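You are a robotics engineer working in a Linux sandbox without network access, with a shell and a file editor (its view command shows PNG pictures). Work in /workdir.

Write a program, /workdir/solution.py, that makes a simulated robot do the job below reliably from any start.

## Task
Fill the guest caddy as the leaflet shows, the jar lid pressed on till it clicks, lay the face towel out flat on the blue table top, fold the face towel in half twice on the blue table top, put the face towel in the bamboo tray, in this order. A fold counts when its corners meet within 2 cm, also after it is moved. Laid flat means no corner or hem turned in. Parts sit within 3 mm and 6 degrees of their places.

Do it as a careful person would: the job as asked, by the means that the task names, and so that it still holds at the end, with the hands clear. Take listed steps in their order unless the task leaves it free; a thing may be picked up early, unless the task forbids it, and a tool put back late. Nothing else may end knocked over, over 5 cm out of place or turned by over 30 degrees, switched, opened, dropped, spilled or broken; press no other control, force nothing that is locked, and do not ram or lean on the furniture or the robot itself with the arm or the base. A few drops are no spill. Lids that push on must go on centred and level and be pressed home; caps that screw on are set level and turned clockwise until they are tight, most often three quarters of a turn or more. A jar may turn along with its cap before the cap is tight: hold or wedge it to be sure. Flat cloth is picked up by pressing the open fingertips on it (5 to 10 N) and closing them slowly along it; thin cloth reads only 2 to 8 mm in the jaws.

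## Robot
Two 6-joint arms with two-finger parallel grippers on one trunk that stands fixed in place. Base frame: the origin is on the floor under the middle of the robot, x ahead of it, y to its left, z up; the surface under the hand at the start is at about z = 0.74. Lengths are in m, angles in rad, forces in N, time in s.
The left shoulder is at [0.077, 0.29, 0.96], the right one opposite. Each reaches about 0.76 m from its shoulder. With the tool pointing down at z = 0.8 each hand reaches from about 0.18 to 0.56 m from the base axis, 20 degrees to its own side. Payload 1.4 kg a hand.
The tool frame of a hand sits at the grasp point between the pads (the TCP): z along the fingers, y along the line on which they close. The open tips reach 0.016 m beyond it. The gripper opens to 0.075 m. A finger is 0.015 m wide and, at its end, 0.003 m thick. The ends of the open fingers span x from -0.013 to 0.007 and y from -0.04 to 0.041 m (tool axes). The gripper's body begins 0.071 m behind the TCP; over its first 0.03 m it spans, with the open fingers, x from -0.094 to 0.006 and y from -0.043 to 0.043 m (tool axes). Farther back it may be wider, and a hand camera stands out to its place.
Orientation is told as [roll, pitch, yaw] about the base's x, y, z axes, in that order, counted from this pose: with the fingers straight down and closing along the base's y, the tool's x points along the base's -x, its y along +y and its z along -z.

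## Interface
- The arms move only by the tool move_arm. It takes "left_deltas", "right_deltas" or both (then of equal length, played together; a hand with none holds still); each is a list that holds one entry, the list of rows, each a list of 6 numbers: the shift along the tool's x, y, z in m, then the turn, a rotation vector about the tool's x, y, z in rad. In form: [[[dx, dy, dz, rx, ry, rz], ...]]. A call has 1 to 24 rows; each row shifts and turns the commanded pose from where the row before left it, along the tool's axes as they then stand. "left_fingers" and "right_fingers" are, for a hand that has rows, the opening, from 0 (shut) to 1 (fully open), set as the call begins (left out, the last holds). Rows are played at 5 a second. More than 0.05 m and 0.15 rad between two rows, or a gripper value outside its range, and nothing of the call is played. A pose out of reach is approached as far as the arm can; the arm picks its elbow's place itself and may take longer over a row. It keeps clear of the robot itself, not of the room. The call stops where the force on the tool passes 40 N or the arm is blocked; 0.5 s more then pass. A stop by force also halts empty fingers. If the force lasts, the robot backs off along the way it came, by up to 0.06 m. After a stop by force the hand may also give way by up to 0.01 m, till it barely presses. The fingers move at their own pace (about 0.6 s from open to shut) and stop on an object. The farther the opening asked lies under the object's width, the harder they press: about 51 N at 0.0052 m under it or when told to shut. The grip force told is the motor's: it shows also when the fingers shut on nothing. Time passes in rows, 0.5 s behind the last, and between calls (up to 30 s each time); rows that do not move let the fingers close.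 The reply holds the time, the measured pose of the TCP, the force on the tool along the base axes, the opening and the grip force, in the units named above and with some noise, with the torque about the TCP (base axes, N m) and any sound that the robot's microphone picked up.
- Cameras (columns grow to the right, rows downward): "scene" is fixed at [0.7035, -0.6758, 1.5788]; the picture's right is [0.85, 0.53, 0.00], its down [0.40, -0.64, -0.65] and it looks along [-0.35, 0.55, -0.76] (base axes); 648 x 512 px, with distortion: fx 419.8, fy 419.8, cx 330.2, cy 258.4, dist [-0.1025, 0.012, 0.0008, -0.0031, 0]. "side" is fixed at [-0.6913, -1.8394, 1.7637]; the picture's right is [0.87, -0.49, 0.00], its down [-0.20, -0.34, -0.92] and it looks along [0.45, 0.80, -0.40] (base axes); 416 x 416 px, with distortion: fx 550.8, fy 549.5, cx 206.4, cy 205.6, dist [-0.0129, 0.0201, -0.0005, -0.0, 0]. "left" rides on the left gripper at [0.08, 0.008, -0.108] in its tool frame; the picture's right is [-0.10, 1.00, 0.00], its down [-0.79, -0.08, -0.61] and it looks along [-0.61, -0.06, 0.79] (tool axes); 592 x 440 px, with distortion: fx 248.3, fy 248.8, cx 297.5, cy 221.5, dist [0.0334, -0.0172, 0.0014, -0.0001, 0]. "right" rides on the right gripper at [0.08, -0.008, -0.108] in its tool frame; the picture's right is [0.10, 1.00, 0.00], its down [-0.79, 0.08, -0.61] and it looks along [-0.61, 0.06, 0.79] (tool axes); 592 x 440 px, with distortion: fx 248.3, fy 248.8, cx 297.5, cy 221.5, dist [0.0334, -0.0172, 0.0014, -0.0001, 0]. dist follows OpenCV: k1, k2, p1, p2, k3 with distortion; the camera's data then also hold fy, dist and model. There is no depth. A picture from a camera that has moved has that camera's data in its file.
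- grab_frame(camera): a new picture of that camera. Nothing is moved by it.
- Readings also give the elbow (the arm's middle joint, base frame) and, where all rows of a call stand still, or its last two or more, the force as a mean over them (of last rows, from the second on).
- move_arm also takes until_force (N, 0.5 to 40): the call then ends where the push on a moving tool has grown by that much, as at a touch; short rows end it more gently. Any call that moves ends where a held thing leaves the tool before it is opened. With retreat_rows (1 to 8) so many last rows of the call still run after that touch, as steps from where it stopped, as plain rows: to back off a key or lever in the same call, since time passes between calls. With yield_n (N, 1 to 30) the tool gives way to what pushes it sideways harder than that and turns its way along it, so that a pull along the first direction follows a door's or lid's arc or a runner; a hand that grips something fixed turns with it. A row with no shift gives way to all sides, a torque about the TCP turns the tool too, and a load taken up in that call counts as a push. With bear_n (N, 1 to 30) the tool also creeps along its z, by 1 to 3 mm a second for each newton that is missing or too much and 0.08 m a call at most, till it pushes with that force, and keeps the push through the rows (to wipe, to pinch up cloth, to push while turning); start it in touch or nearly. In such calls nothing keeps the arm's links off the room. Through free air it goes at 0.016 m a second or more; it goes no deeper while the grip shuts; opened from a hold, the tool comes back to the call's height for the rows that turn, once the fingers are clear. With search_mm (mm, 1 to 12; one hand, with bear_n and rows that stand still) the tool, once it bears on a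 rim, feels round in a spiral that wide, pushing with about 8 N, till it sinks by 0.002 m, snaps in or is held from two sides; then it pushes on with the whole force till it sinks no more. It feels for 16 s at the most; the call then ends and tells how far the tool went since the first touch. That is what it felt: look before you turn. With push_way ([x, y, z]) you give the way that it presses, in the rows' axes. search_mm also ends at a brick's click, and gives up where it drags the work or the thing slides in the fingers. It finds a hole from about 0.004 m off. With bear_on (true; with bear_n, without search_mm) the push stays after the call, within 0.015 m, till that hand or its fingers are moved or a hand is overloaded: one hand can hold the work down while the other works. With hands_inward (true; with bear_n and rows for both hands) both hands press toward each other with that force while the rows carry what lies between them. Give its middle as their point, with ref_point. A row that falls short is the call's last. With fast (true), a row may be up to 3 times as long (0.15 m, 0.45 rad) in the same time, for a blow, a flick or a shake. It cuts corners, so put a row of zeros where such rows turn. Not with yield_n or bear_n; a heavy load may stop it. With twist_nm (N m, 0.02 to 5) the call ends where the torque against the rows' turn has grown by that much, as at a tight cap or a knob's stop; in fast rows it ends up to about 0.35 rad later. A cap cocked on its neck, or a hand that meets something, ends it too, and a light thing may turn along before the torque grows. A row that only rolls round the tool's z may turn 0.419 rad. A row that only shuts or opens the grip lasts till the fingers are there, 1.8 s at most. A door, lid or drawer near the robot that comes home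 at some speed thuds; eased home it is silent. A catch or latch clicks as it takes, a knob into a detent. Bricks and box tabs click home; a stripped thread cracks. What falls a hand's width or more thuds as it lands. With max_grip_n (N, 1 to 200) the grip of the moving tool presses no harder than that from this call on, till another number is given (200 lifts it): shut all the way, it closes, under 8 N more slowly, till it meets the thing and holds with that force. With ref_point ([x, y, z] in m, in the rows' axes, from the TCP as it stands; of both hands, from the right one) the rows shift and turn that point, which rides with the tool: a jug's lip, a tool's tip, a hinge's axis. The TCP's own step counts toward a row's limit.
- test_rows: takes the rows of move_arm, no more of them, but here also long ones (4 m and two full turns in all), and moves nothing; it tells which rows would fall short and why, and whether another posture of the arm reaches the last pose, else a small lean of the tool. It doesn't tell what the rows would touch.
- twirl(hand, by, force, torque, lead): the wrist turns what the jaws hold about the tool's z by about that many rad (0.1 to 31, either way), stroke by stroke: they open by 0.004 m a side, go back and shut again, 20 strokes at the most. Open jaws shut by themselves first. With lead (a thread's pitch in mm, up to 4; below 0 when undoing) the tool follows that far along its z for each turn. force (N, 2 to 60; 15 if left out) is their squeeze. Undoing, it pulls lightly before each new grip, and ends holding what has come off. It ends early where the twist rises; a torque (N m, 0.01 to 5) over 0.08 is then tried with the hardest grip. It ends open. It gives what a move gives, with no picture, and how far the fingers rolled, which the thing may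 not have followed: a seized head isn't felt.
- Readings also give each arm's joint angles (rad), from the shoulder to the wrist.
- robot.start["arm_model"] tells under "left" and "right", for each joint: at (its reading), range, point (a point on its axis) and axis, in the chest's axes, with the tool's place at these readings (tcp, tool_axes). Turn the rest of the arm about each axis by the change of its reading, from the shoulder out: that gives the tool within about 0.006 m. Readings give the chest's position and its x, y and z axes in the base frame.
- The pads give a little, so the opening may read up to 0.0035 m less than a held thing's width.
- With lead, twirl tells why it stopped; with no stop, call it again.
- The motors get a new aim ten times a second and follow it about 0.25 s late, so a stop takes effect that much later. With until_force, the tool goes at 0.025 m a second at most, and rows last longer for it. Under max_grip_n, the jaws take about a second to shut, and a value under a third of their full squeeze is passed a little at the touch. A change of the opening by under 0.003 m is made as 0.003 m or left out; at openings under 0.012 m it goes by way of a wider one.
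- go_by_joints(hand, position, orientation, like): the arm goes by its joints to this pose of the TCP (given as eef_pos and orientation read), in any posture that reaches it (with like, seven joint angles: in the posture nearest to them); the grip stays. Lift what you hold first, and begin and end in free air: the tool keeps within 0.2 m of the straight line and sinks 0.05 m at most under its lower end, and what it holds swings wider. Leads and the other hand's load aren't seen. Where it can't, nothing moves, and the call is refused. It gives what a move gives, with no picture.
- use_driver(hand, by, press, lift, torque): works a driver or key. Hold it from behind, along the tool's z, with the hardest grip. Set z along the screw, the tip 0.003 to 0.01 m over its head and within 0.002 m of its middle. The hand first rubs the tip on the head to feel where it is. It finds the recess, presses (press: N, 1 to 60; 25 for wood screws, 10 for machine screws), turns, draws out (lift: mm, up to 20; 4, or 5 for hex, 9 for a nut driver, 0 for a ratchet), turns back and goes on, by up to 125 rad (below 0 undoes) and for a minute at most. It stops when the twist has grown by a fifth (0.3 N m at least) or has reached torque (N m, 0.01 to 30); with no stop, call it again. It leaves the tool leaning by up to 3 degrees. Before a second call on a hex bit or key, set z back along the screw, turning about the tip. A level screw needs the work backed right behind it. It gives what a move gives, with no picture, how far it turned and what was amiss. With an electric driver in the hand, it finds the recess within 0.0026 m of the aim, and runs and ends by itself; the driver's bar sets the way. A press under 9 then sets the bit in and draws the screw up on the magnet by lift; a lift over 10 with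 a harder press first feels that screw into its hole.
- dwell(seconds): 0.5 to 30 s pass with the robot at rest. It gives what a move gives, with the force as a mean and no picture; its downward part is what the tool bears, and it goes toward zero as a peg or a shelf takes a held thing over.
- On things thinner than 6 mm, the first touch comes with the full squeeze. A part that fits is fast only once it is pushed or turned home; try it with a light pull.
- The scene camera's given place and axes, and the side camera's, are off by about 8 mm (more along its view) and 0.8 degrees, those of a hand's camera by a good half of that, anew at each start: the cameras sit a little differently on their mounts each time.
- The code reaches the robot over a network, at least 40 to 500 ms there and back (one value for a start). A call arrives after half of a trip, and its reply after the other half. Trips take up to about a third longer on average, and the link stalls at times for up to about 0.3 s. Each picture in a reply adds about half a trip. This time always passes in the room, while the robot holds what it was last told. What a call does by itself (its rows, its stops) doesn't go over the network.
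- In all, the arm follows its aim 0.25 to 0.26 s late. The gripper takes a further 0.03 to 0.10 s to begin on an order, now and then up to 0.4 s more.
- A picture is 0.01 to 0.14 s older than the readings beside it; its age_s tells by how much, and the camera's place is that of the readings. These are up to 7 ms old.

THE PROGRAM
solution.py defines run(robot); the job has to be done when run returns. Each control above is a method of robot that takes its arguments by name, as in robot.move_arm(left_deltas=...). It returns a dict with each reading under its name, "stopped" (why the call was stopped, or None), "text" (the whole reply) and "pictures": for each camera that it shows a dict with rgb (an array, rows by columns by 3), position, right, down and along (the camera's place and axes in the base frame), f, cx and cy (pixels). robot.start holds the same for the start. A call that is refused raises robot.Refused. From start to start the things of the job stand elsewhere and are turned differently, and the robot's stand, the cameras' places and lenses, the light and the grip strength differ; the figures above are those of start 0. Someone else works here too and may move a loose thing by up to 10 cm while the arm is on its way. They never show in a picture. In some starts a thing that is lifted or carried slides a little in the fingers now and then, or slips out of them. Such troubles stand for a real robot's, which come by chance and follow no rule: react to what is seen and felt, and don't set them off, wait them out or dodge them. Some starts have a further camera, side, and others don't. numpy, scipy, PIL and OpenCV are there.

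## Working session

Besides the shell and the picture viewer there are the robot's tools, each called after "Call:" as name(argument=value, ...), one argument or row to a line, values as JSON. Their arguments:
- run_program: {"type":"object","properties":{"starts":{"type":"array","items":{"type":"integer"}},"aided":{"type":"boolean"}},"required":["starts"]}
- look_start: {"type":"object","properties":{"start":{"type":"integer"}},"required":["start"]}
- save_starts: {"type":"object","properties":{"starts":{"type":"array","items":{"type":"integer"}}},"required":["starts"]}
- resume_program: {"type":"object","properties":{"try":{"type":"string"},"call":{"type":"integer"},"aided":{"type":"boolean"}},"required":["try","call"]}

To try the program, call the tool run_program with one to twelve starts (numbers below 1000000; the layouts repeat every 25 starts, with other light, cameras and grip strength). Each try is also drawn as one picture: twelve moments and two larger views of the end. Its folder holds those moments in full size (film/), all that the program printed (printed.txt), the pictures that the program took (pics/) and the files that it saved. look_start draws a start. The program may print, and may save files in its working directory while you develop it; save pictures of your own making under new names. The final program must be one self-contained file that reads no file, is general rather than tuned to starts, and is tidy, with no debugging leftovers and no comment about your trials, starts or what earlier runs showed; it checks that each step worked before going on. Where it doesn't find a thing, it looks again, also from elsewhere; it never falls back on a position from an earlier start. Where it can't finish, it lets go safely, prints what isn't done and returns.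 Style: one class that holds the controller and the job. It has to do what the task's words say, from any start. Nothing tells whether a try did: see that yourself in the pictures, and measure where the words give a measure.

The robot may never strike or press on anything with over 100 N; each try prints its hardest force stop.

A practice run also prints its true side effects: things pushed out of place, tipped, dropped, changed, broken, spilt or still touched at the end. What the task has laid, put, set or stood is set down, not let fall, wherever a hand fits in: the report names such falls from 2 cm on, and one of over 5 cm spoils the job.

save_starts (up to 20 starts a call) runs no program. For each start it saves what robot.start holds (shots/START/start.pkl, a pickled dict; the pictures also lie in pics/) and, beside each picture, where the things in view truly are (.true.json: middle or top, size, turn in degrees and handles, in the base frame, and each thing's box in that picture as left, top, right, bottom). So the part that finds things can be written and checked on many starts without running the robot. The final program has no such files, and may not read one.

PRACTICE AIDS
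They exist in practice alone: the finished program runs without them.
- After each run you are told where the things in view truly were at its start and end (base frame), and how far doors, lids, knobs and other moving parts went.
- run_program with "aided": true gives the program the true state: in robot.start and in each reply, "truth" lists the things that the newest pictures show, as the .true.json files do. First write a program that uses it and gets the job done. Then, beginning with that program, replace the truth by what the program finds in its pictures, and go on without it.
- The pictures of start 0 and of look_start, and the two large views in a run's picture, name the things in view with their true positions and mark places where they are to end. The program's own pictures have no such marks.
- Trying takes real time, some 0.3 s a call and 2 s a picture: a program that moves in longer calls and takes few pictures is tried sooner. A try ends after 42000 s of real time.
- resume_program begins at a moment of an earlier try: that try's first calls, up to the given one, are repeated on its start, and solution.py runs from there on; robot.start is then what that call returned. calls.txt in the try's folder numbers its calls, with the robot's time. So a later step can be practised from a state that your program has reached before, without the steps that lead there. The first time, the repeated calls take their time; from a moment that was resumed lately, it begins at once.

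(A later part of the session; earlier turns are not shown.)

```bash
cd /workdir; cat src/65_parts.py src/90_job.py src/20_shapes.py
```

```text
    # ------------------------------------------------------------------------ the caddy's parts

    def seat(self, name):
        """The pose in which a part belongs."""
        caddy, (along, height) = self.things["caddy"], SEATS[name]
        return Record(p=caddy.p + caddy.axes @ [0.0, along, height], axes=caddy.axes)

    def obstacles(self, name, p, but=()):
        """What the hand has to keep off as it holds a part at a place, cloth included."""
        near = self.cloth[norm(self.cloth - p[:2]) < 0.06]
        bed = HOLDS[name].bed if p[2] > TABLE else ()
        return self.solids(name, *but, *bed) + [
            solid(at(xy, TABLE), np.eye(3), (0.006, 0.006, 0.025), 0.006) for xy in near]

    def hold_pose(self, name, thing, grip, yaw, pitch):
        axes = tool_axes(yaw, pitch)
        return thing.p + HOLDS[name].height * UP + grip.aside * axes[:, 1] - axes @ PAD, axes

    def best_hold(self, name, thing, grip, pitch, slack, but=()):
        """How much room the left hand has at best as it gets round a part, and its yaw for that."""
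        facing = self.bearing("left", thing.p)
        yaws = facing + np.arange(-2.0, 2.01, 0.2)
        if SHAPES[name].period:
            yaws = heading(thing.axes[:, 0]) + grip.turn + np.array([0.0, np.pi])
        best, solids = (-1.0, 0.0), self.obstacles(name, thing.p, but)
        for yaw in sorted(wrap(yaws - facing) + facing, key=lambda y: abs(y - facing / 2)):
            bias = 0.001 * abs(yaw - facing / 2)
            if best[0] > 0.01 - bias:
                break
            room = self.room("left", self.hold_pose(name, thing, grip, yaw, pitch),
                             min(grip.width + slack, OPENING), HOLDS[name].rise, solids)
            best = max(best, (min(room, 0.01) - bias, yaw))
        return best

    def plan_hold(self, name, goal, least=0.001, but=()):
        """The grip, the hand's pitch, and its yaws at the part and at the goal; None where they
        leave less than the least room."""
        plans = []
        for i, grip in enumerate(HOLDS[name].grips):
            for pitch in PITCHES:
                take, yaw = self.best_hold(name, self.things[name], grip, pitch, 0.024, but)
                put, put_yaw = self.best_hold(name, goal, grip, pitch, 0.01) if take > 0 else (0, 0)
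                if min(take, put) > least:
                    value = min(take, put) + 0.2 * (take + put) - 0.006 * abs(pitch) - 0.004 * bool(i)
                    plans.append(Record(grip=grip, pitch=pitch, yaw=yaw, put_yaw=put_yaw, value=value))
            if any(plan.value > 0.006 for plan in plans):
                break
        return max(plans, key=lambda plan: plan.value, default=None)

    def free_places(self, name):
        """Places on the table where a part may wait, the freest first."""
        caddy, solids = self.things["caddy"], self.solids()
        edge = max(self.table_front or 0.0, STAND.half[0] + 0.04)

        def freedom(xy):
            return min(0.09, gaps(at(xy, TABLE + 0.01)[None], solids).min(),
                       *norm(self.cloth - xy)) - 0.1 * norm(xy - self.things[name].p[:2])

        places = np.array(list(product(np.arange(edge + 0.07, 0.52, 0.03),
                                       caddy.p[1] + np.arange(-0.3, 0.2, 0.03))))
        return [Record(p=at(xy, TABLE), axes=caddy.axes)
                for xy in sorted(places, key=freedom, reverse=True)[:12]]

    def make_room(self, name):
        """Sets aside a part that keeps the hand from this one, or else this one itself; tells
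        if it did."""
        loose = [other for other in SEATS if other in self.things and other not in self.seated]
        loose.sort(key=lambda other: norm(self.things[other].p - self.things[name].p))
        hindering = [other for other in loose[1:4]
                     if self.plan_hold(name, self.seat(name), ROOMY, [other])]
        for other in hindering + loose[:3]:
            for place in self.free_places(other)[::2]:
                if self.plan_hold(other, place, ROOMY):
                    self.pick(other, place)
                    self.set_down(other, place)
                    return True
        return False

    def pick(self, name, goal):
        """Takes a part up in a hold that also suits its goal."""
        hand, hold = "left", HOLDS[name]
        for _ in range(5):
            if name not in self.things:
                self.find([name])
            plan, before = self.plan_hold(name, goal), self.things[name]
            if plan is None:
                raise Trouble(f"no room to take the {name}")
            grip, opening = plan.grip, min(OPENING, plan.grip.width + 0.024)
            pose = self.hold_pose(name, before, grip, plan.yaw, plan.pitch)
            self.travel({hand: raised(pose, hold.rise)}, opening)
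            view = self.look(hand)
            if not self.see_part([view], name, before.p):
                del self.things[name]
                continue
            self.fit_part(view, name)
            thing = self.things[name]
            turn = wrap(heading(thing.axes[:, 0]) - heading(before.axes[:, 0]), np.pi)
            turn *= bool(SHAPES[name].period)
            if norm(thing.p - before.p) < 0.008 and abs(turn) < 0.2:
                break
        else:
            raise Trouble(f"the {name} does not stay put")
        pose = self.hold_pose(name, thing, grip, plan.yaw + turn, plan.pitch)
        stop = self.go(hand, raised(pose, hold.rise - 0.005), raised(pose, 0.002), step=0.015)
        self.settle(hand, pose, 0.002, 2)
        if stop or not self.fit_part(self.look(hand), name):
            raise Trouble(stop or f"the {name} is not between the fingers")
        (p, axes), thing = self.pose(hand), self.things[name]
        self.grip({hand: 0.0}, max_grip_n=hold.force)
        middle = (thing.p + hold.height * UP - p) @ axes * [1, 0, 1] - [0.0, grip.aside, 0.0]
        self.held[name] = Record(
            hand=hand, plan=plan, p=middle - hold.height * axes[2],
            axes=axes.T @ yawed(heading(axes[:, 1]) - np.pi / 2 - grip.turn),
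            spread=np.diag([0.01 + abs(grip.aside), 0.06, 0.02, 0.003, 0.0007, 0.002]) ** 2)
        stop = self.has(name) and self.go(hand, raised(pose, hold.rise), step=0.015)
        if stop or not self.has(name):
            raise Trouble(stop or f"missed the {name}")

    def has(self, name):
        """Whether the jaws stand as wide as the part that they are meant to hold."""
        width = self.held[name].plan.grip.width
        return abs(self.reading["left_opening"] - width + 0.001) < min(0.005, 0.55 * width)

    def see_held(self, view, name):
        """Finds where the part sits in the fingers, in which it may have slid."""
        held, turn = self.held[name], np.kron(np.eye(2), view.tool)
        fit = fit_closely(view, name, view.tcp + view.tool @ held.p, view.tool @ held.axes,
                          turn @ held.spread @ turn.T, self.covered(view, *SEATS), (0.0, 0.004, -0.004))
        if fit.share < 0.4 or not self.has(name):
            raise Trouble(f"the {name} is not where it was in the fingers")
        held.p, held.axes = (fit.p - view.tcp) @ view.tool, view.tool.T @ fit.axes

    def carry_pose(self, name, goal):
        """The pose of the hand that has the held part at the goal."""
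        held = self.held[name]
        axes = goal.axes @ held.axes.T
        turn = wrap(held.plan.put_yaw - heading(axes[:, 1]) + np.pi / 2)
        if SHAPES[name].period:
            turn = np.pi * round(turn / np.pi)
        axes = yawed(turn) @ axes
        return goal.p - axes @ held.p, axes

    def release(self, name):
        """Takes the strain off the left arm, opens its fingers a little and lifts them clear."""
        held = self.held.pop(name)
        self.go("left", self.pose("left"))
        self.grip({"left": max(held.plan.grip.width + 0.01, 0.018)}, rows=2)
        self.go("left", raised(self.pose("left"), HOLDS[name].rise), step=0.015)

    def set_down(self, name, place):
        pose = self.carry_pose(name, place)
        self.travel({"left": raised(pose, 0.025)})
        self.go("left", pose, step=0.006, press=4.0, rest=1)
        self.things[name] = place
        self.release(name)

    def insert(self, name):
        """Lines the held part up just over its seat and lowers it; anew where it does not go home."""
        hand, depth = "left", HOLDS[name].depth
        for nudge in NUDGES:
            for _ in range(3):
                goal = raised(self.carry_pose(name, self.seat(name)), depth + 0.016)
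                self.travel({hand: goal})
                view = self.look(hand)
                self.see_held(view, name)
                if "caddy" not in view.landmarks:
                    self.survey([hand])
                elif norm(self.carry_pose(name, self.seat(name))[0] - goal[0]) < depth + 0.024:
                    break
            for over in (0.008, 0.004):
                p, axes = self.carry_pose(name, self.seat(name))
                pose = p + at(axes[:2, :2] @ nudge, 0.0), axes
                self.go(hand, raised(pose, depth + over), step=0.01)
                self.settle(hand, raised(pose, depth + over))
                if over > 0.005:
                    self.see_held(self.look(hand), name)
            if self.goes_home(name, pose):
                return self.release(name)
            self.go(hand, raised(pose, depth + 0.012), step=0.008)
        raise Trouble(f"the {name} does not go into its seat")

    def goes_home(self, name, pose):
        """Lowers the part; the lid has to click, the soap to lie true, and the others to sink in."""
        hand, self.heard = "left", []
        self.go(hand, pose, step=0.005, press=1.5 if name == "soap" else 4.0, rest=1)
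        off = self.pose(hand)[0] - pose[0]
        if name == "soap":
            return norm(off[:2]) < 0.0015 and off[2] < 0.005
        if name == "lid":
            for force in (12.0, 18.0, 24.0, 30.0):
                if "snap" not in "".join(self.heard):
                    self.go(hand, self.pose(hand), press=force, rest=1)
            return "snap" in "".join(self.heard)
        if off[2] > 0.004:
            self.go(hand, self.pose(hand), press=9.0, rest=1)
        return self.pose(hand)[0][2] - pose[0][2] < 0.006

    def check_seated(self, name):
        """Looks at the part that was just let go."""
        view = self.look("left")
        seat = self.things[name] = self.seat(name)
        if not self.fit_part(view, name):
            raise Trouble(f"the {name} is not in its seat")
        thing = self.things[name]
        turn = wrap(heading(thing.axes[:, 0]) - heading(seat.axes[:, 0]), np.pi)
        if norm(thing.p - seat.p) > (0.002 if name == "soap" else 0.005) or abs(turn) > 0.07:
            raise Trouble(f"the {name} sits askew")
        self.seated.append(name)

    def free_hand(self):
        """After a mishap: sets down what the left hand still has, and lifts the hand clear."""
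        for name in list(self.held):
            self.grip({"left": 0.0}, max_grip_n=HOLDS[name].force)
            plan = self.held[name].plan
            for place in self.free_places(name) * self.has(name):
                room, plan.put_yaw = self.best_hold(name, place, plan.grip, plan.pitch, 0.01)
                if room > 0.003:
                    return self.set_down(name, place)
            del self.things[name]
            self.release(name)
        self.go("left", self.lifted("left", self.pose("left"), 0.86), step=0.015)

    def seat_part(self, name):
        for attempt in range(8):
            try:
                self.free_hand()
                if name not in self.things:
                    self.find([name])
                cramped = self.plan_hold(name, self.seat(name), ROOMY if attempt < 2 else 0.001) is None
                if cramped and self.make_room(name):
                    continue
                self.pick(name, self.seat(name))
                self.insert(name)
                return self.check_seated(name)
            except Trouble as trouble:
                print("Caddy:", trouble)
        raise Trouble(f"the {name} is not in its seat")

    # ------------------------------------------------------------------------ the job

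    def look_around(self):
        with suppress(Trouble):
            self.find([*LANDMARK, *SEATS], HANDS)
        if any(name not in self.things for name in LANDMARK):
            raise Trouble("cannot find the caddy and the tray")
        self.park("right")

    def do_job(self):
        steps = [("find the things", self.look_around)]
        steps += [(f"put the {name} in its place", partial(self.seat_part, name)) for name in SEATS]
        steps += [("fold the towel and put it in the tray", self.do_towel)]
        try:
            while steps:
                steps[0][1]()
                del steps[0]
        except (Trouble, self.robot.Refused) as trouble:
            print(f"Giving up: {trouble}.  Not done:", "; ".join(words for words, _ in steps))
        else:
            print("The job is done.")
        with suppress(Trouble, self.robot.Refused):
            if self.held:
                self.free_hand()
            self.park(*HANDS)


def run(robot):
    GuestCaddyJob(robot).do_job()


# ---------------------------------------------------------------------------- the things

# Colours as log(red / green) and log(blue / green), counted from the table's, with their spread.
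COLOURS = {
    "table": (0.0, 0.0, 0.075, 0.075), "white": (0.125, -0.16, 0.09, 0.11),
    "wood": (0.3, -0.53, 0.17, 0.24), "towel": (0.32, -1.15, 0.25, 0.33),
    "pink": (0.45, -0.04, 0.19, 0.16), "purple": (0.38, 0.38, 0.22, 0.22),
    "teal": (-0.65, -0.07, 0.42, 0.18), "dark teal": (-1.05, -0.04, 0.35, 0.25),
    "green": (-0.28, -0.54, 0.22, 0.27),
}


def shape(colours, bodies, size, lines=(), period=None):
    """A thing as convex bodies (their corners), with edges that are bright on their left side.

    size is half its length along x and y, and its height; period is the least turn that
    leaves it looking the same, or None for a round thing.
    """
    edges = [resampled(line, 0.004) for line in lines] or [(np.empty((0, 3)), np.empty((0, 3)))]
    return Record(colours=colours, bodies=[np.vstack(body) for body in bodies], period=period,
                  size=np.array(size), edges=np.vstack([e[0] for e in edges]),
                  ways=np.vstack([e[1] for e in edges]))


# Where each part belongs: along the caddy's y, and the height of its foot over the table.
SEATS = {"dish": (-0.0315, 0.008), "soap": (-0.0315, 0.024), "jar": (0.0335, 0.008),
         "lid": (0.0335, 0.0545), "bottle": (-0.0945, 0.008), "mug": (0.0935, 0.008)}
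RECESSES = {"dish": (0.0367, 0.0267, 0.0005), "jar": (0.0226,) * 3, "bottle": (0.0167,) * 3,
            "mug": (0.0247,) * 3}
SHAPES = {
    "caddy": shape(["wood"], [[ring(0.048, 0.13, 0.0, z, 4) for z in (0.0, 0.022)]],
                   (0.048, 0.13, 0.022), period=2 * np.pi,
                   lines=[ring(0.048, 0.13, 0.0, 0.022, 4)]
                   + [ring(*size, 0.0205)[::-1] + [0, SEATS[part][0], 0]
                      for part, size in RECESSES.items()]),
    "tray": shape(["wood"], [[ring(0.105, 0.105, 0.011, z) for z in (0.0, 0.022)]],
                  (0.105, 0.105, 0.022), period=np.pi / 2,
                  lines=[ring(0.105, 0.105, 0.011, 0.022), ring(0.1, 0.1, 0.007, 0.022)[::-1]]),
    "dish": shape(["white"], [[ring(0.036, 0.026, 0.003, z, 16) for z in (0.001, 0.0255)]],
                  (0.036, 0.026, 0.026), period=np.pi),
    "soap": shape(["pink"], [[ring(0.028 - d, 0.0185 - d, 0.005 - d, z, 16) for d, z in
                              ((0.003, 0.0), (0.0, 0.004), (0.0, 0.018), (0.003, 0.022))]],
                  (0.028, 0.0185, 0.022), period=np.pi),
    "jar": shape(["white"], [[circle(0.0218, 0.001), circle(0.0218, 0.043)],
                             [circle(0.0195, 0.043), circle(0.0195, 0.054)]],
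                 (0.022, 0.022, 0.054)),
    "lid": shape(["purple"], [[circle(0.023, 0.0), circle(0.023, 0.015)]], (0.023, 0.023, 0.015)),
    "bottle": shape(["green", "white"], [[circle(0.0158, 0.0), circle(0.0158, 0.066)],
                                         [circle(0.01, 0.07), circle(0.01, 0.089)]],
                    (0.016, 0.016, 0.089)),
    "mug": shape(["teal", "dark teal"], [[circle(0.024, 0.0), circle(0.027, 0.085)]],
                 (0.027, 0.027, 0.085)),
}


def hold(name, height, depth, grips, bed=("caddy",), force=25.0):
    """How a part is held: the height of the fingers' ends over its foot, how deep it goes into
    its seat, and what the fingers may come near to there.  Each grip is a width, a turn of the
    hand from the part's x, and how far the fingers are beside the part's middle."""
    return Record(height=height, depth=depth, bed=bed, force=force,
                  grips=[Record(width=width, turn=turn, aside=aside) for width, turn, aside in grips],
                  rise=SHAPES[name].size[2] - height + 0.03)


HOLDS = {"dish": hold("dish", 0.017, 0.014, [(0.052, 0.0, 0.0)] + [
             (0.004, turn, side * aside) for turn, aside in ((0.0, 0.024), (np.pi / 2, 0.034))
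             for side in (1, -1)]),
         "soap": hold("soap", 0.011, 0.01, [(0.037, 0.0, 0.0), (0.056, np.pi / 2, 0.0)],
                      ("caddy", "dish")),
         "jar": hold("jar", 0.028, 0.014, [(0.044, 0.0, 0.0)]),
         "lid": hold("lid", 0.004, 0.008, [(0.046, 0.0, 0.0)], ("jar",), 45.0),
         "bottle": hold("bottle", 0.042, 0.014, [(0.032, 0.0, 0.0)]),
         "mug": hold("mug", 0.064, 0.014, [(0.053, 0.0, 0.0)])}
ROOMY = 0.004   # a gap beside the hand that its errors seldom use up
# Where a part is tried in turn, beside where its seat seems to be, in the hand's x and y.
NUDGES = 0.0015 * np.array([(0, 0), (0, 0), (1, 0), (-1, 0), (0, 1), (0, -1)])

# The open finger on the side of +y as its camera sees it: up the back, over the tip, down the pad.
FINGER_LINE = np.array([
    [0.006, 0.0523, -0.0289], [0.006, 0.0478, -0.0189], [0.006, 0.0444, -0.0089],
    [0.006, 0.0428, 0.0011], [0.007, 0.0401, 0.0111], [0.0072, 0.0375, 0.0111],
    [-0.007, 0.0375, 0.0111], [-0.0146, 0.0375, 0.0031], [-0.0275, 0.0376, -0.0149]])


def on_table(x, y):
    return 0.12 < x < 0.85 and -0.8 < y < 0.7
```

```bash
cd /workdir; cat src/30_vision.py src/37_body.py
```

```text
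# ---------------------------------------------------------------------------- pictures

def make_view(picture):
    """A picture with its lens and its camera's place; axes holds right, down and along as rows."""
    axes = np.array([picture["right"], picture["down"], picture["along"]], float)
    matrix = np.array([[picture["f"], 0.0, picture["cx"]],
                       [0.0, picture.get("fy", picture["f"]), picture["cy"]], [0.0, 0.0, 1.0]])
    return Record(rgb=np.asarray(picture["rgb"], np.float32), matrix=matrix,
                  dist=np.array(picture.get("dist", np.zeros(5)), float),
                  place=np.array(picture["position"], float), axes=rot(rotvec(axes)), masks={})


def project(view, points):
    local = (points - view.place) @ view.axes.T
    depth = np.maximum(local[..., 2], 1e-3)
    x, y = local[..., 0] / depth, local[..., 1] / depth
    k1, k2, p1, p2, k3 = view.dist
    r2 = np.minimum(x * x + y * y, 2.6)
    radial = 1 + r2 * (k1 + r2 * (k2 + r2 * k3))
    xy = np.stack([x * radial + 2 * p1 * x * y + p2 * (r2 + 2 * x * x),
                   y * radial + 2 * p2 * x * y + p1 * (r2 + 2 * y * y)], -1)
    return np.clip(xy, -8, 8) * np.diag(view.matrix)[:2] + view.matrix[:2, 2]


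def on_plane(view, pixels, z):
    """Where the rays through the pixels meet the level z."""
    xy = cv2.undistortPoints(np.array(pixels, float).reshape(-1, 1, 2), view.matrix, view.dist)
    rays = np.column_stack([xy[:, 0], np.ones(len(xy))]) @ view.axes
    return view.place + rays * ((z - view.place[2]) / np.minimum(rays[:, 2:], -1e-3))


def sample(image, pixels, outside=0.0):
    """The image at the given places, an array of shape (n, 2) or (n, m, 2)."""
    pixels = np.asarray(pixels, np.float32)
    grid = pixels.reshape(len(pixels), -1, 2)
    values = cv2.remap(image, grid[..., 0], grid[..., 1], cv2.INTER_LINEAR,
                       borderMode=cv2.BORDER_CONSTANT, borderValue=(outside,) * 3)
    return values.reshape(pixels.shape[:-1] + image.shape[2:])


def in_picture(view, pixels, border=3):
    size = np.array(view.rgb.shape[1::-1])
    return ((pixels >= border) & (pixels < size - border)).all(-1)


def glare(view):
    """The share of the picture's upper half that is overexposed."""
    return (view.rgb[:len(view.rgb) // 2, :, 1] > 250).mean()


def table_colour(view):
    """The colour of the table top in this picture, or None where too little of it shows."""
    grid = np.mgrid[0.3:0.6:0.006, -0.45:0.5:0.006].reshape(2, -1).T
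    pixels = project(view, np.column_stack([grid, np.full(len(grid), TABLE)]))
    pixels = pixels[in_picture(view, pixels)]
    if len(pixels) < 300:
        return None
    colours = sample(cv2.blur(view.rgb, (3, 3)), pixels) + 4
    chroma = np.log(colours[:, [0, 2]] / colours[:, [1]])
    bluish = (chroma[:, 1] - chroma[:, 0] > -0.08) & (chroma[:, 0] > -0.35) \
        & (chroma[:, 0] < 0.12) & (chroma[:, 1] < 0.25) & (colours[:, 1] > 75)
    if bluish.sum() < max(250, 0.3 * len(pixels)):
        return None
    middle = np.median(chroma[bluish], 0)
    return np.median(colours[bluish & (norm(chroma - middle) < 0.06)], 0)


def balance(view, table):
    """Gives the view its colours as counted from the table's, and marks what is dark grey."""
    logs = np.log((cv2.GaussianBlur(view.rgb, (0, 0), 0.9) + 4) / table.astype(np.float32))
    view.red, view.blue = logs[..., 0] - logs[..., 1], logs[..., 2] - logs[..., 1]
    view.light = logs[..., 1]
    grey = (np.abs(view.red - 0.1) < 0.2) & (np.abs(view.blue + 0.12) < 0.22)
    dark = (grey & (view.light < -0.75)).astype(np.uint8)
    view.dark = cv2.morphologyEx(dark, cv2.MORPH_OPEN, np.ones((3, 3), np.uint8))


def colour_mask(view, colours):
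    """How well each pixel agrees with one of the colours, from 0 to 1."""
    for colour in colours:
        if colour not in view.masks:
            red, blue, red_spread, blue_spread = COLOURS[colour]
            redder, bluer = view.red - red, view.blue - blue
            if colour in ("wood", "towel", "white"):
                # Channels at their limit make warm colours look greyer than they are.
                redder -= np.minimum(redder, 0.0) * (view.rgb[..., 0] > 248)
                bluer -= np.clip(bluer, 0.0, 0.22) * (view.rgb[..., 1] > 250)
            far = (redder / red_spread) ** 2 + (bluer / blue_spread) ** 2
            view.masks[colour] = ((1 - view.dark) / (1 + far ** 3)).astype(np.float32)
    return np.maximum.reduce([view.masks[colour] for colour in colours])


def draw_bodies(canvas, view, bodies, p, axes, corner=(0, 0)):
    for body in bodies:
        hull = cv2.convexHull((project(view, body @ axes.T + p) - corner).astype(np.float32))
        cv2.fillConvexPoly(canvas, np.round(hull * 8).astype(np.int32), 1, shift=3)


def hidden_by(view, things, grow=3):
    """Mask of the hand and of the things, each given as (name, place, axes)."""
    canvas = view.own.copy()
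    for name, p, axes in things:
        draw_bodies(canvas, view, SHAPES[name].bodies, p, axes)
    return cv2.dilate(canvas, np.ones((2 * grow + 1,) * 2, np.uint8))


def own_colours(view, name, p, axes, hidden):
    """Like colour_mask, for the colours that tell a thing near this pose from its surroundings."""
    canvas = np.zeros_like(hidden)
    draw_bodies(canvas, view, SHAPES[name].bodies, p, axes)
    core = cv2.erode(canvas, np.ones((11, 11), np.uint8))
    near, far = (cv2.dilate(canvas, np.ones((size, size), np.uint8)) for size in (7, 41))
    bins = tuple(np.clip(values / step + 24, 0, 47).astype(int)
                 for values, step in ((view.red, 0.04), (view.blue, 0.05), (view.light, 0.2)))
    counts = np.zeros((2, 48, 48, 48), np.float32)
    for count, region in zip(counts, (core, far - near)):
        np.add.at(count, tuple(values[region > hidden] for values in bins), 1.0)
    inside, outside = gaussian_filter(counts, (0.0, 0.7, 0.7, 0.7))
    return (inside / (inside + outside + 0.3))[bins]


def overlap(view, name, mask, hidden, p, axes):
    """How well the thing at this pose covers the mask (1 at best), and how much of it shows."""
    pixels = project(view, np.vstack(SHAPES[name].bodies) @ axes.T + p)
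    low, high = np.floor(pixels.min(0)).astype(int) - 6, np.ceil(pixels.max(0)).astype(int) + 7
    first, last = np.maximum(low, 0), np.minimum(high, mask.shape[::-1])
    if (last - first < 8).any():
        return -1.0, 0.0
    canvas = np.zeros((last - first)[::-1], np.uint8)
    draw_bodies(canvas, view, SHAPES[name].bodies, p, axes, first)
    window = np.s_[first[1]:last[1], first[0]:last[0]]
    free = 1 - hidden[window]
    inside = (canvas & free).astype(bool)
    around = (cv2.dilate(canvas, np.ones((9, 9), np.uint8)) & free).astype(bool) & ~inside
    area = cv2.contourArea(cv2.convexHull(pixels.astype(np.float32)))
    shown = inside.sum() / max(area, canvas.sum(), 1.0)
    if shown < 0.3 or around.sum() < 10:
        return -1.0, shown
    return float(mask[window][inside].mean() - mask[window][around].mean()), shown


def locate(view, name, seeds, hidden, z=TABLE):
    """The upright pose near one of the seeds (x, y, yaw) at which the thing fits best."""
    mask = colour_mask(view, SHAPES[name].colours)
    lever = SHAPES[name].size[:2].max()
    moves = np.diag([1.0, 1.0, 1.0 / lever])[:3 if SHAPES[name].period else 2]

    def score(pose):
        value, shown = overlap(view, name, mask, hidden, at(pose, z), yawed(pose[2]))
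        return value - 0.3 * max(0.0, 0.8 - shown)

    def climb(value, pose, steps):
        for step in steps:
            for _ in range(8):
                tries = [pose + sign * step * move for move in moves for sign in (1, -1)]
                values = [score(other) for other in tries]
                if max(values) <= value:
                    break
                value, pose = max(values), tries[int(np.argmax(values))]
        return value, pose

    found = sorted(((score(seed), seed) for seed in np.array(seeds, float)), key=lambda f: -f[0])
    found = [climb(*f, (0.012, 0.006)) for f in found[:4] if f[0] > -0.9]
    if not found:
        return None
    value, pose = climb(*max(found, key=lambda f: f[0]), (0.003, 0.0015))
    return Record(p=at(pose, z), axes=yawed(pose[2]), score=value)


def blob_seeds(view, name, hidden, allowed, z=TABLE):
    """Poses worth trying for a thing: the thick spots of its colour at allowed places."""
    model = SHAPES[name]
    mask = (colour_mask(view, model.colours[:1]) > 0.5) & (hidden == 0)
    mask = cv2.morphologyEx(mask.astype(np.uint8), cv2.MORPH_OPEN, np.ones((3, 3), np.uint8))
    count, _, stats, middles = cv2.connectedComponentsWithStats(mask)
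    pixels = [middles[i] for i in range(1, count) if stats[i, cv2.CC_STAT_AREA] > 25]
    depth = cv2.distanceTransform(mask, cv2.DIST_L2, 3)
    peaks = np.argwhere((depth > 3) & (depth >= cv2.dilate(depth, np.ones((13, 13)))))[:, ::-1]
    pixels += list(peaks[np.unique(peaks // 8, axis=0, return_index=True)[1]])
    if not pixels:
        return []
    yaws = np.arange(0.0, min(model.period, np.pi), np.pi / 8) if model.period else [0.0]
    places = on_plane(view, pixels, z + model.size[2] / 2)
    return [(x, y, yaw) for x, y, _ in places if allowed(x, y) for yaw in yaws]


def outline(view, name, p, axes):
    """Points on the thing's outline in this view, with the outward way at each in the picture."""
    bodies = [body @ axes.T + p for body in SHAPES[name].bodies]
    flats = [project(view, body).astype(np.float32) for body in bodies]
    orders = [cv2.convexHull(flat, returnPoints=False).ravel() for flat in flats]
    step = max(0.002, 2.5 * norm(p - view.place) / view.matrix[0, 0])
    points, normals = [], []
    for body, order in zip(bodies, orders):
        where, ways = resampled(body[order], step)
        pixels = project(view, where)
        keep = np.ones(len(where), bool)
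        for flat, other in zip(flats, orders):
            if other is not order:
                keep &= [cv2.pointPolygonTest(flat[other], tuple(u), True) < -2 for u in pixels]
        points.append(where[keep])
        normals.append(-turned_left(unit(project(view, where + 1e-4 * ways) - pixels))[keep])
    return np.vstack(points), np.vstack(normals)


def bright_edges(view, name, p, axes):
    """Like outline, for the thing's inner edges; of a recess only the walls that face the view."""
    points, ways = SHAPES[name].edges @ axes.T + p, SHAPES[name].ways @ axes.T
    outward = np.cross(ways, axes[:, 2])
    sight = view.place - points
    facing = (sight * outward).sum(1) > 0.15 * (sight @ axes[:, 2])
    rim = SHAPES[name].edges[:, 2] > SHAPES[name].size[2] - 1e-4
    points, ways = points[facing | rim], ways[facing | rim]
    return points, turned_left(unit(project(view, points + 1e-4 * ways) - project(view, points)))


def find_edges(view, pixels, normals, span, mask, hidden):
    """How far along each normal the edge lies, and a weight for it.

    With a mask the edge is where that colour ends; without, where the brightness drops.
    """
    steps = np.arange(-span - 3, span + 3.01, 0.5)
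    line = pixels[:, None] + steps[:, None] * normals[:, None]
    aside = turned_left(normals)[:, None]
    colours = sum(sample(view.rgb, line + shift * aside) for shift in (-1, 0, 1)) / 3
    drop = (colours[:, 4:-8] + colours[:, 5:-7] - colours[:, 7:-5] - colours[:, 8:-4]) / 2
    if mask is None:
        strength = (drop[..., 0] - 0.3 * drop[..., 2]) / 25
    else:
        share = sample(mask, line)
        ending = np.clip(share[:, :-12] - 0.8 * share[:, 12:], 0, 1)
        strength = ending * norm(drop) / 30 if span <= 3 else share[:, 3:-9] - share[:, 9:-3]
    steps = steps[6:-6]
    best = np.argmax((strength * (1 - 0.3 * (steps / span) ** 2))[:, 1:-1], 1) + 1
    a, b, c = (strength[np.arange(len(best)), best + i] for i in (-1, 0, 1))
    offsets = steps[best] + 0.5 * np.clip(0.5 * (a - c) / np.minimum(a - 2 * b + c, -1e-9), -1, 1)
    found = pixels + offsets[:, None] * normals
    shown = in_picture(view, found) & (sample(hidden, found, 1) == 0)
    return offsets, np.clip(1.5 * b - 0.15, 0, 1) * shown, shown


def fit_edges(view, edges_at, p, axes, spread, spans, hidden, start=None):
    """Turns and shifts a thing till its edges lie on the picture's.

    edges_at(p, axes, span) lists (points, normals, mask).  spread is the covariance of the turn
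    about p and the shift, as known before; start is a nearer pose to begin from.
    """
    prior = np.linalg.inv(spread)
    twist = np.zeros(6) if start is None else \
        np.concatenate([rotvec(start.axes @ axes.T), start.p - p])
    for span in spans:
        here, turned = p + twist[3:], rot(twist[:3]) @ axes
        groups = []
        for points, normals, mask in edges_at(here, turned, span):
            if len(points):
                pixels = project(view, points)
                moved = [np.cross(e, points - here) for e in np.eye(3)] + list(np.eye(3))
                slope = np.column_stack([
                    ((project(view, points + 1e-5 * m) - pixels) * normals).sum(1) / 1e-5
                    for m in moved])
                groups.append((slope, *find_edges(view, pixels, normals, span, mask, hidden)))
        slope, offsets, weights, shown = (np.concatenate(g) for g in zip(*groups))
        step, noise = np.zeros(6), 0.8 + 0.35 * (span - 2)
        for scale in (1.0, 0.6, 0.4, 0.3, 0.3):
            trust = weights / (1 + ((offsets - slope @ step) / (scale * span)) ** 2) ** 2
            information = prior + slope.T @ (slope * trust[:, None]) / noise ** 2
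            step = np.linalg.solve(information,
                                   slope.T @ (trust * offsets) / noise ** 2 - prior @ twist)
        twist = twist + step
    agree = (weights > 0.2) & (np.abs(offsets - slope @ step) < 0.8)
    return Record(p=p + twist[3:], axes=rot(twist[:3]) @ axes, twist=twist,
                  spread=np.linalg.inv(information), count=int(agree.sum()),
                  share=agree.sum() / max(shown.sum(), 1))


def fit_thing(view, name, p, axes, spread, hidden, start=None, mask=None):
    mask = colour_mask(view, SHAPES[name].colours) if mask is None else mask

    def edges_at(here, turned, span):
        if len(SHAPES[name].edges) and span <= 3:
            return [(*bright_edges(view, name, here, turned), None)]
        return [(*outline(view, name, here, turned), mask)]

    return fit_edges(view, edges_at, p, axes, spread, (7, 4, 3, 2, 2), hidden, start)


def fit_closely(view, name, p, axes, spread, hidden, shifts=(0.0,)):
    """The best fit of a part in a near view, begun at these shifts along the tool's x."""
    fits = []
    for shift in shifts:
        start = Record(p=p + shift * view.tool[:, 0], axes=axes)
        for mask in (None, own_colours(view, name, start.p, axes, hidden)):
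            fits.append(fit_thing(view, name, p, axes, spread, hidden, start, mask))
    best = max(fits, key=lambda fit: fit.count)
    fits.append(fit_thing(view, name, p, axes, spread, hidden, best,
                          own_colours(view, name, best.p, best.axes, hidden)))
    return max(fits[::-1], key=lambda fit: fit.count)


def fit_fingers(view, tcp, axes, spread):
    """The pose of the open hand as its own camera sees it."""
    mask = cv2.GaussianBlur(view.dark.astype(np.float32), (0, 0), 0.7)
    fingers = [resampled(line, 0.0012, closed=False)
               for line in (FINGER_LINE, FINGER_LINE[::-1] * [1, -1, 1])]
    where, ways = (np.vstack(part) for part in zip(*fingers))

    def edges_at(here, turned, span):
        points = where @ turned.T + here
        along = project(view, points + 1e-4 * ways @ turned.T) - project(view, points)
        return [(points, turned_left(unit(along)), mask)]

    return fit_edges(view, edges_at, tcp, axes, spread, (22, 14, 8, 4, 3, 2, 2),
                     np.zeros_like(view.dark))


# ---------------------------------------------------------------------------- keeping clear

TIP = np.array([0.001, 0.0, 0.016])   # middle of the fingers' ends, in the tool frame
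PAD = np.array([-0.002, 0.0, 0.016])  # where the pads take a part, at their ends


def block(x, y, z, step=0.018):
    """Points all over a box, given by its ranges."""
    lines = [np.linspace(low, high, int((high - low) / step) + 2) for low, high in (x, y, z)]
    return np.array(list(product(*lines)))


HAND_BODY = np.vstack([
    block((-0.094, 0.007), (-0.046, 0.046), (-0.1, -0.06)),
    block((-0.076, -0.012), (-0.032, 0.032), (-0.22, -0.1), 0.03),
    block((-0.022, 0.022), (-0.03, 0.03), (-0.025, 0.0), 0.015) @ rot([0.0, 0.66, 0.0])
    + [0.08, 0.0, -0.108],
    block((0.0, 0.055), (-0.012, 0.012), (-0.145, -0.115))])
# Cuts through a finger: z, how far its front stands out along -x, and its thickness.
FINGER_CUTS = [(0.016, 0.006, 0.003), (0.008, 0.014, 0.0045), (-0.004, 0.026, 0.007),
               (-0.014, 0.037, 0.011), (-0.024, 0.048, 0.015), (-0.035, 0.062, 0.025),
               (-0.045, 0.075, 0.035), (-0.06, 0.094, 0.035)]
FINGER = np.vstack([block((-front, 0.008), (0.0, thick), (z, z), 0.01)
                    for z, front, thick in FINGER_CUTS])


def hand_points(p, axes, opening):
    finger = FINGER + [0.0, opening / 2, 0.0]
    return np.vstack([HAND_BODY, finger, finger * [1, -1, 1]]) @ axes.T + p


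def hand_mask(view, opening):
    """Where the view's own hand hides the room."""
    canvas, level = np.zeros_like(view.dark), FINGER[:, 2]
    pieces = [FINGER[(level <= low[0]) & (level >= high[0])] + [0.0, opening / 2, 0.0]
              for low, high in zip(FINGER_CUTS, FINGER_CUTS[1:])]
    draw_bodies(canvas, view, pieces + [piece * [1, -1, 1] for piece in pieces]
                + [block((-0.094, 0.007), (-0.075, 0.075), (-0.1, -0.06), 0.2)],
                view.tcp, view.tool)
    thick = cv2.morphologyEx(view.dark, cv2.MORPH_OPEN, np.ones((25, 25), np.uint8))
    thick[:len(thick) // 2] = 0
    return (cv2.dilate(canvas, np.ones((13, 13), np.uint8)) & view.dark
            | cv2.erode(canvas, np.ones((9, 9), np.uint8)) | thick)


def solid(p, axes, size, corner=0.0):
    """A box with rounded upright edges; p is the middle of its foot, size as for a shape."""
    return Record(middle=p + axes[:, 2] * size[2] / 2, axes=axes, corner=corner,
                  half=np.array([size[0] - corner, size[1] - corner, size[2] / 2]))


def solid_of(name, thing):
    size = SHAPES[name].size
    return solid(thing.p, thing.axes, size, 0.0 if SHAPES[name].period else size[0])


def gaps(points, solids):
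    """The least distance from the points to each of the solids; below zero inside it."""
    least = []
    for box in solids:
        out = np.abs((points - box.middle) @ box.axes) - box.half
        aside = norm(np.maximum(out[:, :2], 0)) + np.minimum(out[:, :2].max(1), 0) - box.corner
        out = np.column_stack([aside, out[:, 2]])
        least.append((norm(np.maximum(out, 0)) + np.minimum(out.max(1), 0)).min())
    return np.array(least or [np.inf])


def body_gap(arm, q, opening):
    """The gap between a hand and the robot's stand, its trunk and its own upper arm."""
    p, axes, joints, _ = forward(arm, q)
    upper = resampled(np.vstack([joints[0] - 0.05 * UP, joints[:3]]), 0.02, closed=False)[0]
    return min(cdist(HAND_BODY @ axes.T + p, upper).min() - 0.055,
               gaps(hand_points(p, axes, opening), [STAND, TRUNK]).min())


def arms_gap(arms, angles, opening):
    """The gap between the two arms at these joint angles."""
    balls = []
    for hand in HANDS:
        p, axes, joints, _ = forward(arms[hand], angles[hand])
        links, points = resampled(joints[1:], 0.025, closed=False)[0], hand_points(p, axes, opening)
        balls.append((np.vstack([links, points]),
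                      np.repeat([0.057, 0.01], [len(links), len(points)])))
    (left, left_radii), (right, right_radii) = balls
    return (cdist(left, right) - left_radii[:, None] - right_radii).min()


STAND = solid(np.array([0.0, 0.0, 0.77]), np.eye(3), (0.166, 0.465, 0.102))
TRUNK = solid(np.array([0.0, 0.0, 0.81]), np.eye(3), (0.065, 0.065, 0.8))


def leaflet_solid(ends, table):
    """The leaflet, which leans back from a lower edge of which this much was seen.  It may go on
    from either end, to its full width or as far as the map does not show bare table."""
    length, way = norm(ends[1] - ends[0]), unit(ends[1] - ends[0])
    more = np.arange(0.0, max(0.42 - length, 0.0) + 0.005, 0.005)[:, None]
    for i, outward in enumerate((-way, way)):
        x, y = ((ends[i] + more * outward - 0.02 * turned_left(way) - PLAN[0, 0]) / 0.001).T
        bare = map_coordinates(cv2.blur(table, (15, 15)), [x, y], order=0) > 0.6
        ends[i] += more[np.argmax(bare) if bare.any() else -1] * outward
    axes = yawed(heading(way) - np.pi / 2) @ rot([0.0, 0.63, 0.0])
    return solid(at(ends.mean(0), TABLE) + 0.03 * axes[:, 0], axes,
                 (0.03, norm(ends[1] - ends[0]) / 2 + 0.005, 0.33))


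def tip_at(tip, axes):
    """The pose that puts the fingers' ends at a place."""
    return tip - axes @ TIP, axes


def raised(pose, height):
    return pose[0] + height * UP, pose[1]


def pose_of(spot):
    return tip_at(spot.tip, tool_axes(*spot.attitude))


def plan_cost(plan):
    return sum(option.cost for option in plan.values())
```

```bash
cd /workdir; cat dev/t_lag.py dev/lib.py dev/spy.py dev/x20.py dev/build.sh dev/ed.py
```

```text
from lib import *
import pickle
def series(r,hand='left'):
    D=pickle.load(open(f'/workdir/runs/{r}/log.pkl','rb'))
    J=GuestCaddyJob(Fake(D['start'])); arm=J.arms[hand]; aim=J.aims[hand].copy(); p,A=forward(arm,aim)[:2]; q0=aim.copy(); out=[]
    for i,(n,kw,rr) in enumerate(D['calls']):
        if n!='move_arm': continue
        J.reading=rr
        if rr['stopped']: break
        if hand+'_deltas' not in kw: continue
        rows=np.array(kw[hand+'_deltas'][0]); aims=[aim]
        for row in rows:
            p=p+A@row[:3]; A=A@rot(row[3:]); aims.append(inverse(arm,p,A,aims[-1],-.1)[0])
        aim=aims[-1]; q=J.angles(hand); out.append(Record(i=i+1,aims=np.array(aims),q0=q0,q=q,z=J.read_pose(hand)[0][2],open=rr[hand+'_opening'],F=rr[hand+'_wrist_force'])); q0=q
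    return out
import glob,sys,pickle,json,os,time
sys.path.insert(0,'/workdir/dev')
open('/tmp/all.py','w').write(''.join(open(_f).read() for _f in sorted(glob.glob('/workdir/src/*.py'))))
exec(compile(open('/tmp/all.py').read(),'/tmp/all.py','exec'))
from cam import load, truth
from montage import montage
np.set_printoptions(precision=2,suppress=True,linewidth=200)
NAMES={'soap dish':'dish','guest soap':'soap','balm jar':'jar','jar lid':'lid','lotion bottle':'bottle','tooth mug':'mug','guest caddy':'caddy','bamboo tray':'tray','leaflet':'leaflet'}
def rpy(o): return Rotation.from_euler('xyz',o).as_matrix()@DOWN
def bgr(v): return np.ascontiguousarray(np.clip(v['rgb'] if isinstance(v,dict) else v.rgb,0,255).astype(np.uint8)[...,::-1])
def true_pose(t):
    return np.array([t['centre'][0],t['centre'][1],t['foot_top_z'][0]]),yawed(np.radians(t['yaw']+90))
def big(v,s=3): return cv2.resize(bgr(v),None,fx=s,fy=s,interpolation=cv2.INTER_CUBIC)
def dots(o,uv,s=3,col=(0,0,255),r=1):
    for a in np.reshape(uv,(-1,2)):
        if np.abs(a).max()<5000: cv2.circle(o,tuple(((a+0.5)*s-0.5).round().astype(int).tolist()),r,col,-1)

def log(*a): print(*a)
def run_log(r):
    D=pickle.load(open(glob.glob(f'/workdir/runs/{r}/log.pkl')[0],'rb'))
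    for n,kw,rr in D['calls']:
        for p in (rr.get('pictures') or {}).values(): p['rgb']=cv2.imdecode(p['rgb'],1)
    return D
class Fake:
    def __init__(s,start): s.start=start
    def grab_frame(s,camera): return s.r
def replay(r,upto=None):
    "yields (call number, job, view, reply) for each hand picture"
    D=run_log(r); rb=Fake(D['start']); J=GuestCaddyJob(rb)
    for i,(n,kw,rr) in enumerate(D['calls'][:upto]):
        if n=='grab_frame':
            if kw['camera'] in HANDS: rb.r=rr; yield i+1,J,J.look(kw['camera']),rr
        elif 'left_eef_pos' in rr: J.reading=rr
def top(views,c,half=0.25,z=0.744,s=1000):
    g=np.moveaxis(np.mgrid[c[0]+half:c[0]-half:-1/s,c[1]+half:c[1]-half:-1/s],0,-1)
    ims=[sample(v.rgb,project(v,np.dstack([g,np.full(g.shape[:2],z)]))) for v in views]
    o=np.ascontiguousarray(np.max(ims,0).astype(np.uint8)[...,::-1])
    return o,(lambda p:((np.array(c[:2])+half-np.array(p)[...,:2])*s)[...,::-1])
def towel_truth(rr): return next((t for t in rr.get('truth') or [] if t['name']=='face towel'),None)
def draw_cloth(views,cl,t=None,half=0.22):
    o,px=top(views,cl.middle,half)
    dots(o,px(cl.points[cl.seen][::4]),1,(0,255,0),0); dots(o,px(cl.points[~cl.seen][::4]),1,(0,0,255),1)
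    for c in cloth_corners(cl):
        cv2.line(o,tuple(px(c.xy).astype(int).tolist()),tuple(px(c.xy+.03*c.inward).astype(int).tolist()),(255,0,0),2); cv2.putText(o,'%.1f'%c.doubt,tuple((px(c.xy-.01*c.inward)+[-20,0]).astype(int).tolist()),0,.4,(120,0,0),1)
    H=hems(cl)[:2]
    for k,h in enumerate(H):
        a,b=[px(e.xy).astype(int) for e in h.ends]; cv2.line(o,tuple(a.tolist()),tuple(b.tolist()),(255,0,255),2-k); cv2.putText(o,'%.1f'%h.doubt,tuple(((a+b)//2).tolist()),0,.5,(0,0,0),2)
    if t:
        for i,c in enumerate(t['own_corners']): dots(o,px(c),1,(0,0,255),3); cv2.putText(o,str(i),tuple((px(c)+4).astype(int).tolist()),0,.5,(0,0,255),1)
    return o
def layout(s):
    T={}
    for k in (s%25+25,s%25):
        if k<40: T.update(truth(k))
    return T
class Replayer:
    "feeds a run's logged replies to the present code, whatever it asks; stops at the first call of another kind"
    Refused=RuntimeError
    def __init__(s,r): s.D=run_log(r); s.start=s.D['start']; s.i=0
def states(r):
    return pickle.load(open(f'/workdir/runs/{r}/states.pkl','rb'))
def job_at(D,S,k):
    "the job as it was just before grab_frame call k, with a robot that returns that picture"
    J=GuestCaddyJob.__new__(GuestCaddyJob); vars(J).update(pickle.loads(S[k])); J.robot=Fake(D['start']); J.robot.r=D['calls'][k-1][2]
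    if 'arms' not in D: D['arms']=GuestCaddyJob(J.robot).arms
    J.arms=D['arms']; return J
def restore(r,call,D=None):
    D=D or run_log(r); J=job_at(D,states(r),call)
    return J,D['calls'][call-1][1]['camera'],J.robot.r
def overlay(J,v,s=2,crop=(0,300)):
    o=big(v,s)
    for n,t in J.things.items():
        if n in J.held: g=J.held[n]; t=Record(p=v.tcp+v.tool@g.p,axes=v.tool@g.axes)
        if overlap(v,n,v.dark.astype(np.float32),v.dark*0,t.p,t.axes)[1]<.05: continue
        pts=bright_edges(v,n,t.p,t.axes)[0] if len(SHAPES[n].edges) else outline(v,n,t.p,t.axes)[0]
        dots(o,project(v,pts),s,(0,0,255) if n in J.held else (255,0,0),1)
    return o[crop[0]*s:crop[1]*s]

TRUE_NAME = dict(dish='soap dish', soap='guest soap', jar='balm jar', lid='jar lid', bottle='lotion bottle', mug='tooth mug', caddy='guest caddy', tray='bamboo tray')
def mm(v): return np.round(np.asarray(v) * 1000, 1).tolist()
def true_of(J, name):
    t = next((t for t in J.robot.truth or [] if t['name'] == TRUE_NAME[name] and 'centre' in t), None)
    return t and (np.array([*t['centre'][:2], t['foot_top_z'][0]]), np.radians(t['yaw'] + 90), t['tilt'])
def versus(J, name):
    t, th = true_of(J, name), J.things.get(name)
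    if not t or not th: return f'{name} none'
    per = SHAPES[name].period
    return f"{name} {mm(th.p - t[0])}" + (' %.1fdeg' % np.degrees(wrap(heading(th.axes[:, 0]) - t[1], min(per, np.pi))) if per else '')
def in_seat(J, name):
    t, c = true_of(J, name), true_of(J, 'caddy')
    if not t or not c: return 'no truth'
    return f"true rel seat {mm((t[0] - c[0]) @ yawed(c[1]) - [0, SEATS[name][0], SEATS[name][1]])} yaw {np.degrees(wrap(t[1] - c[1], np.pi)):.0f} tilt {t[2]}"
def spy(name, say):
    if not hasattr(GuestCaddyJob, name): return
    f = getattr(GuestCaddyJob, name)
    def g(self, *a, **k):
        try: r = f(self, *a, **k)
        except Trouble as e:
            if not getattr(e, 'told', 0): log('TROUBLE in', name, e); e.told = 1
            raise
        try: s = say(self, r, *a, **k)
        except Exception as e: s = 'spy error %r' % e
        if s is not None: log(name, s)
        return r
    setattr(GuestCaddyJob, name, g)
def short(r): return r and {k: np.round(v, 3).tolist() for k, v in vars(r).items() if isinstance(v, (float, int, np.floating))}
FIT = [None]
_fc = fit_closely
def fit_closely(*a, **k):
    FIT[0] = _fc(*a, **k); return FIT[0]
def fitted(): return f'share {FIT[0].share:.2f} n {FIT[0].count}'
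spy('find', lambda J, r, names, *a, **k: [versus(J, n) for n in J.things] + [J.table_front])
spy('see_part', lambda J, r, views, n, *a: f'{n} ' + ('%.2f z%.3f' % (J.things[n].score, J.things[n].p[2]) if r else 'NOT FOUND'))
spy('fit_part', lambda J, r, v, n: f'{versus(J, n)} {fitted()} {v.landmarks}')
spy('plan_hold', lambda J, r, n, *a, **k: f'{n} {r and HOLDS[n].grips.index(r.grip)} {short(r)}' if inspect.stack()[2].function == 'pick' else None)
spy('see_held', lambda J, r, v, n: f'{n} twist {mm(FIT[0].twist[:3] @ v.tool)} {mm(FIT[0].twist[3:] @ v.tool)} {fitted()} {v.landmarks} est rel seat {mm((FIT[0].p - J.seat(n).p) @ J.seat(n).axes)} {in_seat(J, n)}')
spy('settle', lambda J, r, h, pose, *a, **k: f'err {mm(J.pose(h)[0] - pose[0])} ' + ''.join(in_seat(J, n) for n in J.held) if len(J.seated) < 6 and 'dish' in J.things else None)
spy('grip', lambda J, r, o, *a, **k: [(J.reading[h + '_opening'], J.reading[h + '_finger_force']) for h in o] if len(J.seated) < 6 else None)
spy('go', lambda J, r, h, *p, **k: f"press {k['press']} err {mm(J.pose(h)[0] - p[-1][0])} F {J.force(h)} " + ''.join(in_seat(J, n) for n in J.held) if k.get('press') else None)
spy('goes_home', lambda J, r, n, *a: f'{n} {r}')
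spy('set_down', lambda J, r, n, *a: f'{versus(J, n)}')
spy('make_room', lambda J, r, n: f'{n} {r}')
for _n in ('travel', 'pick', 'insert', 'free_hand'): spy(_n, lambda J, r, *a, **k: None)
spy('check_seated', lambda J, r, n: f'DONE {n} {in_seat(J, n)} est {mm((J.things[n].p - J.seat(n).p) @ J.seat(n).axes)} {versus(J, "caddy")}')
_free = GuestCaddyJob.free_hand
def free_hand(J):
    if J.held or getattr(J, 'last_free', None) == len(J.seated):
        J.robot.grab_frame(camera='scene'); log('SCENE', [(t['name'].split()[-1], mm(t['centre']), t['tilt']) for t in J.robot.truth or [] if t['name'] in TRUE_NAME.values() and 'centre' in t])
    J.last_free = len(J.seated)
    return _free(J)
GuestCaddyJob.free_hand = free_hand
STATES = {}
_look = GuestCaddyJob.look
def look(self, hand):
    STATES[_T[1] + 1] = pickle.dumps({k: v for k, v in vars(self).items() if k not in ('robot', 'arms') and k != 'reading'} | {'reading': {k: v for k, v in self.reading.items() if k not in ('pictures', 'text')}})
    pickle.dump(STATES, open('states.pkl', 'wb'))
    return _look(self, hand)
GuestCaddyJob.look = look
def main(robot):
    J = GuestCaddyJob(robot)
    J.do_job(); rel(J, 'END'); log('PARTS', [n + in_seat(J, n)[13:] for n in SEATS])
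run = tapped(main)
#!/bin/bash
# usage: build.sh [experiment files...]; with none: the clean solution
cd /workdir
if [ $# -eq 0 ]; then cat src/*.py > solution.py; else cat src/*.py dev/harness.py "$@" > solution.py; fi
python -m py_compile solution.py && wc -l solution.py
def edit(p,*pairs):
    p='/workdir/'+p; s=open(p).read()
    for pr in pairs:
        if len(pr)==2:
            assert s.count(pr[0])>=1,(p,pr[0]); s=s.replace(*pr)
        else:
            a=s.index(pr[0]); b=s.index(pr[1],a+1) if pr[1] else len(s); s=s[:a]+pr[2]+s[b:]
    open(p,'w').write(s)
```

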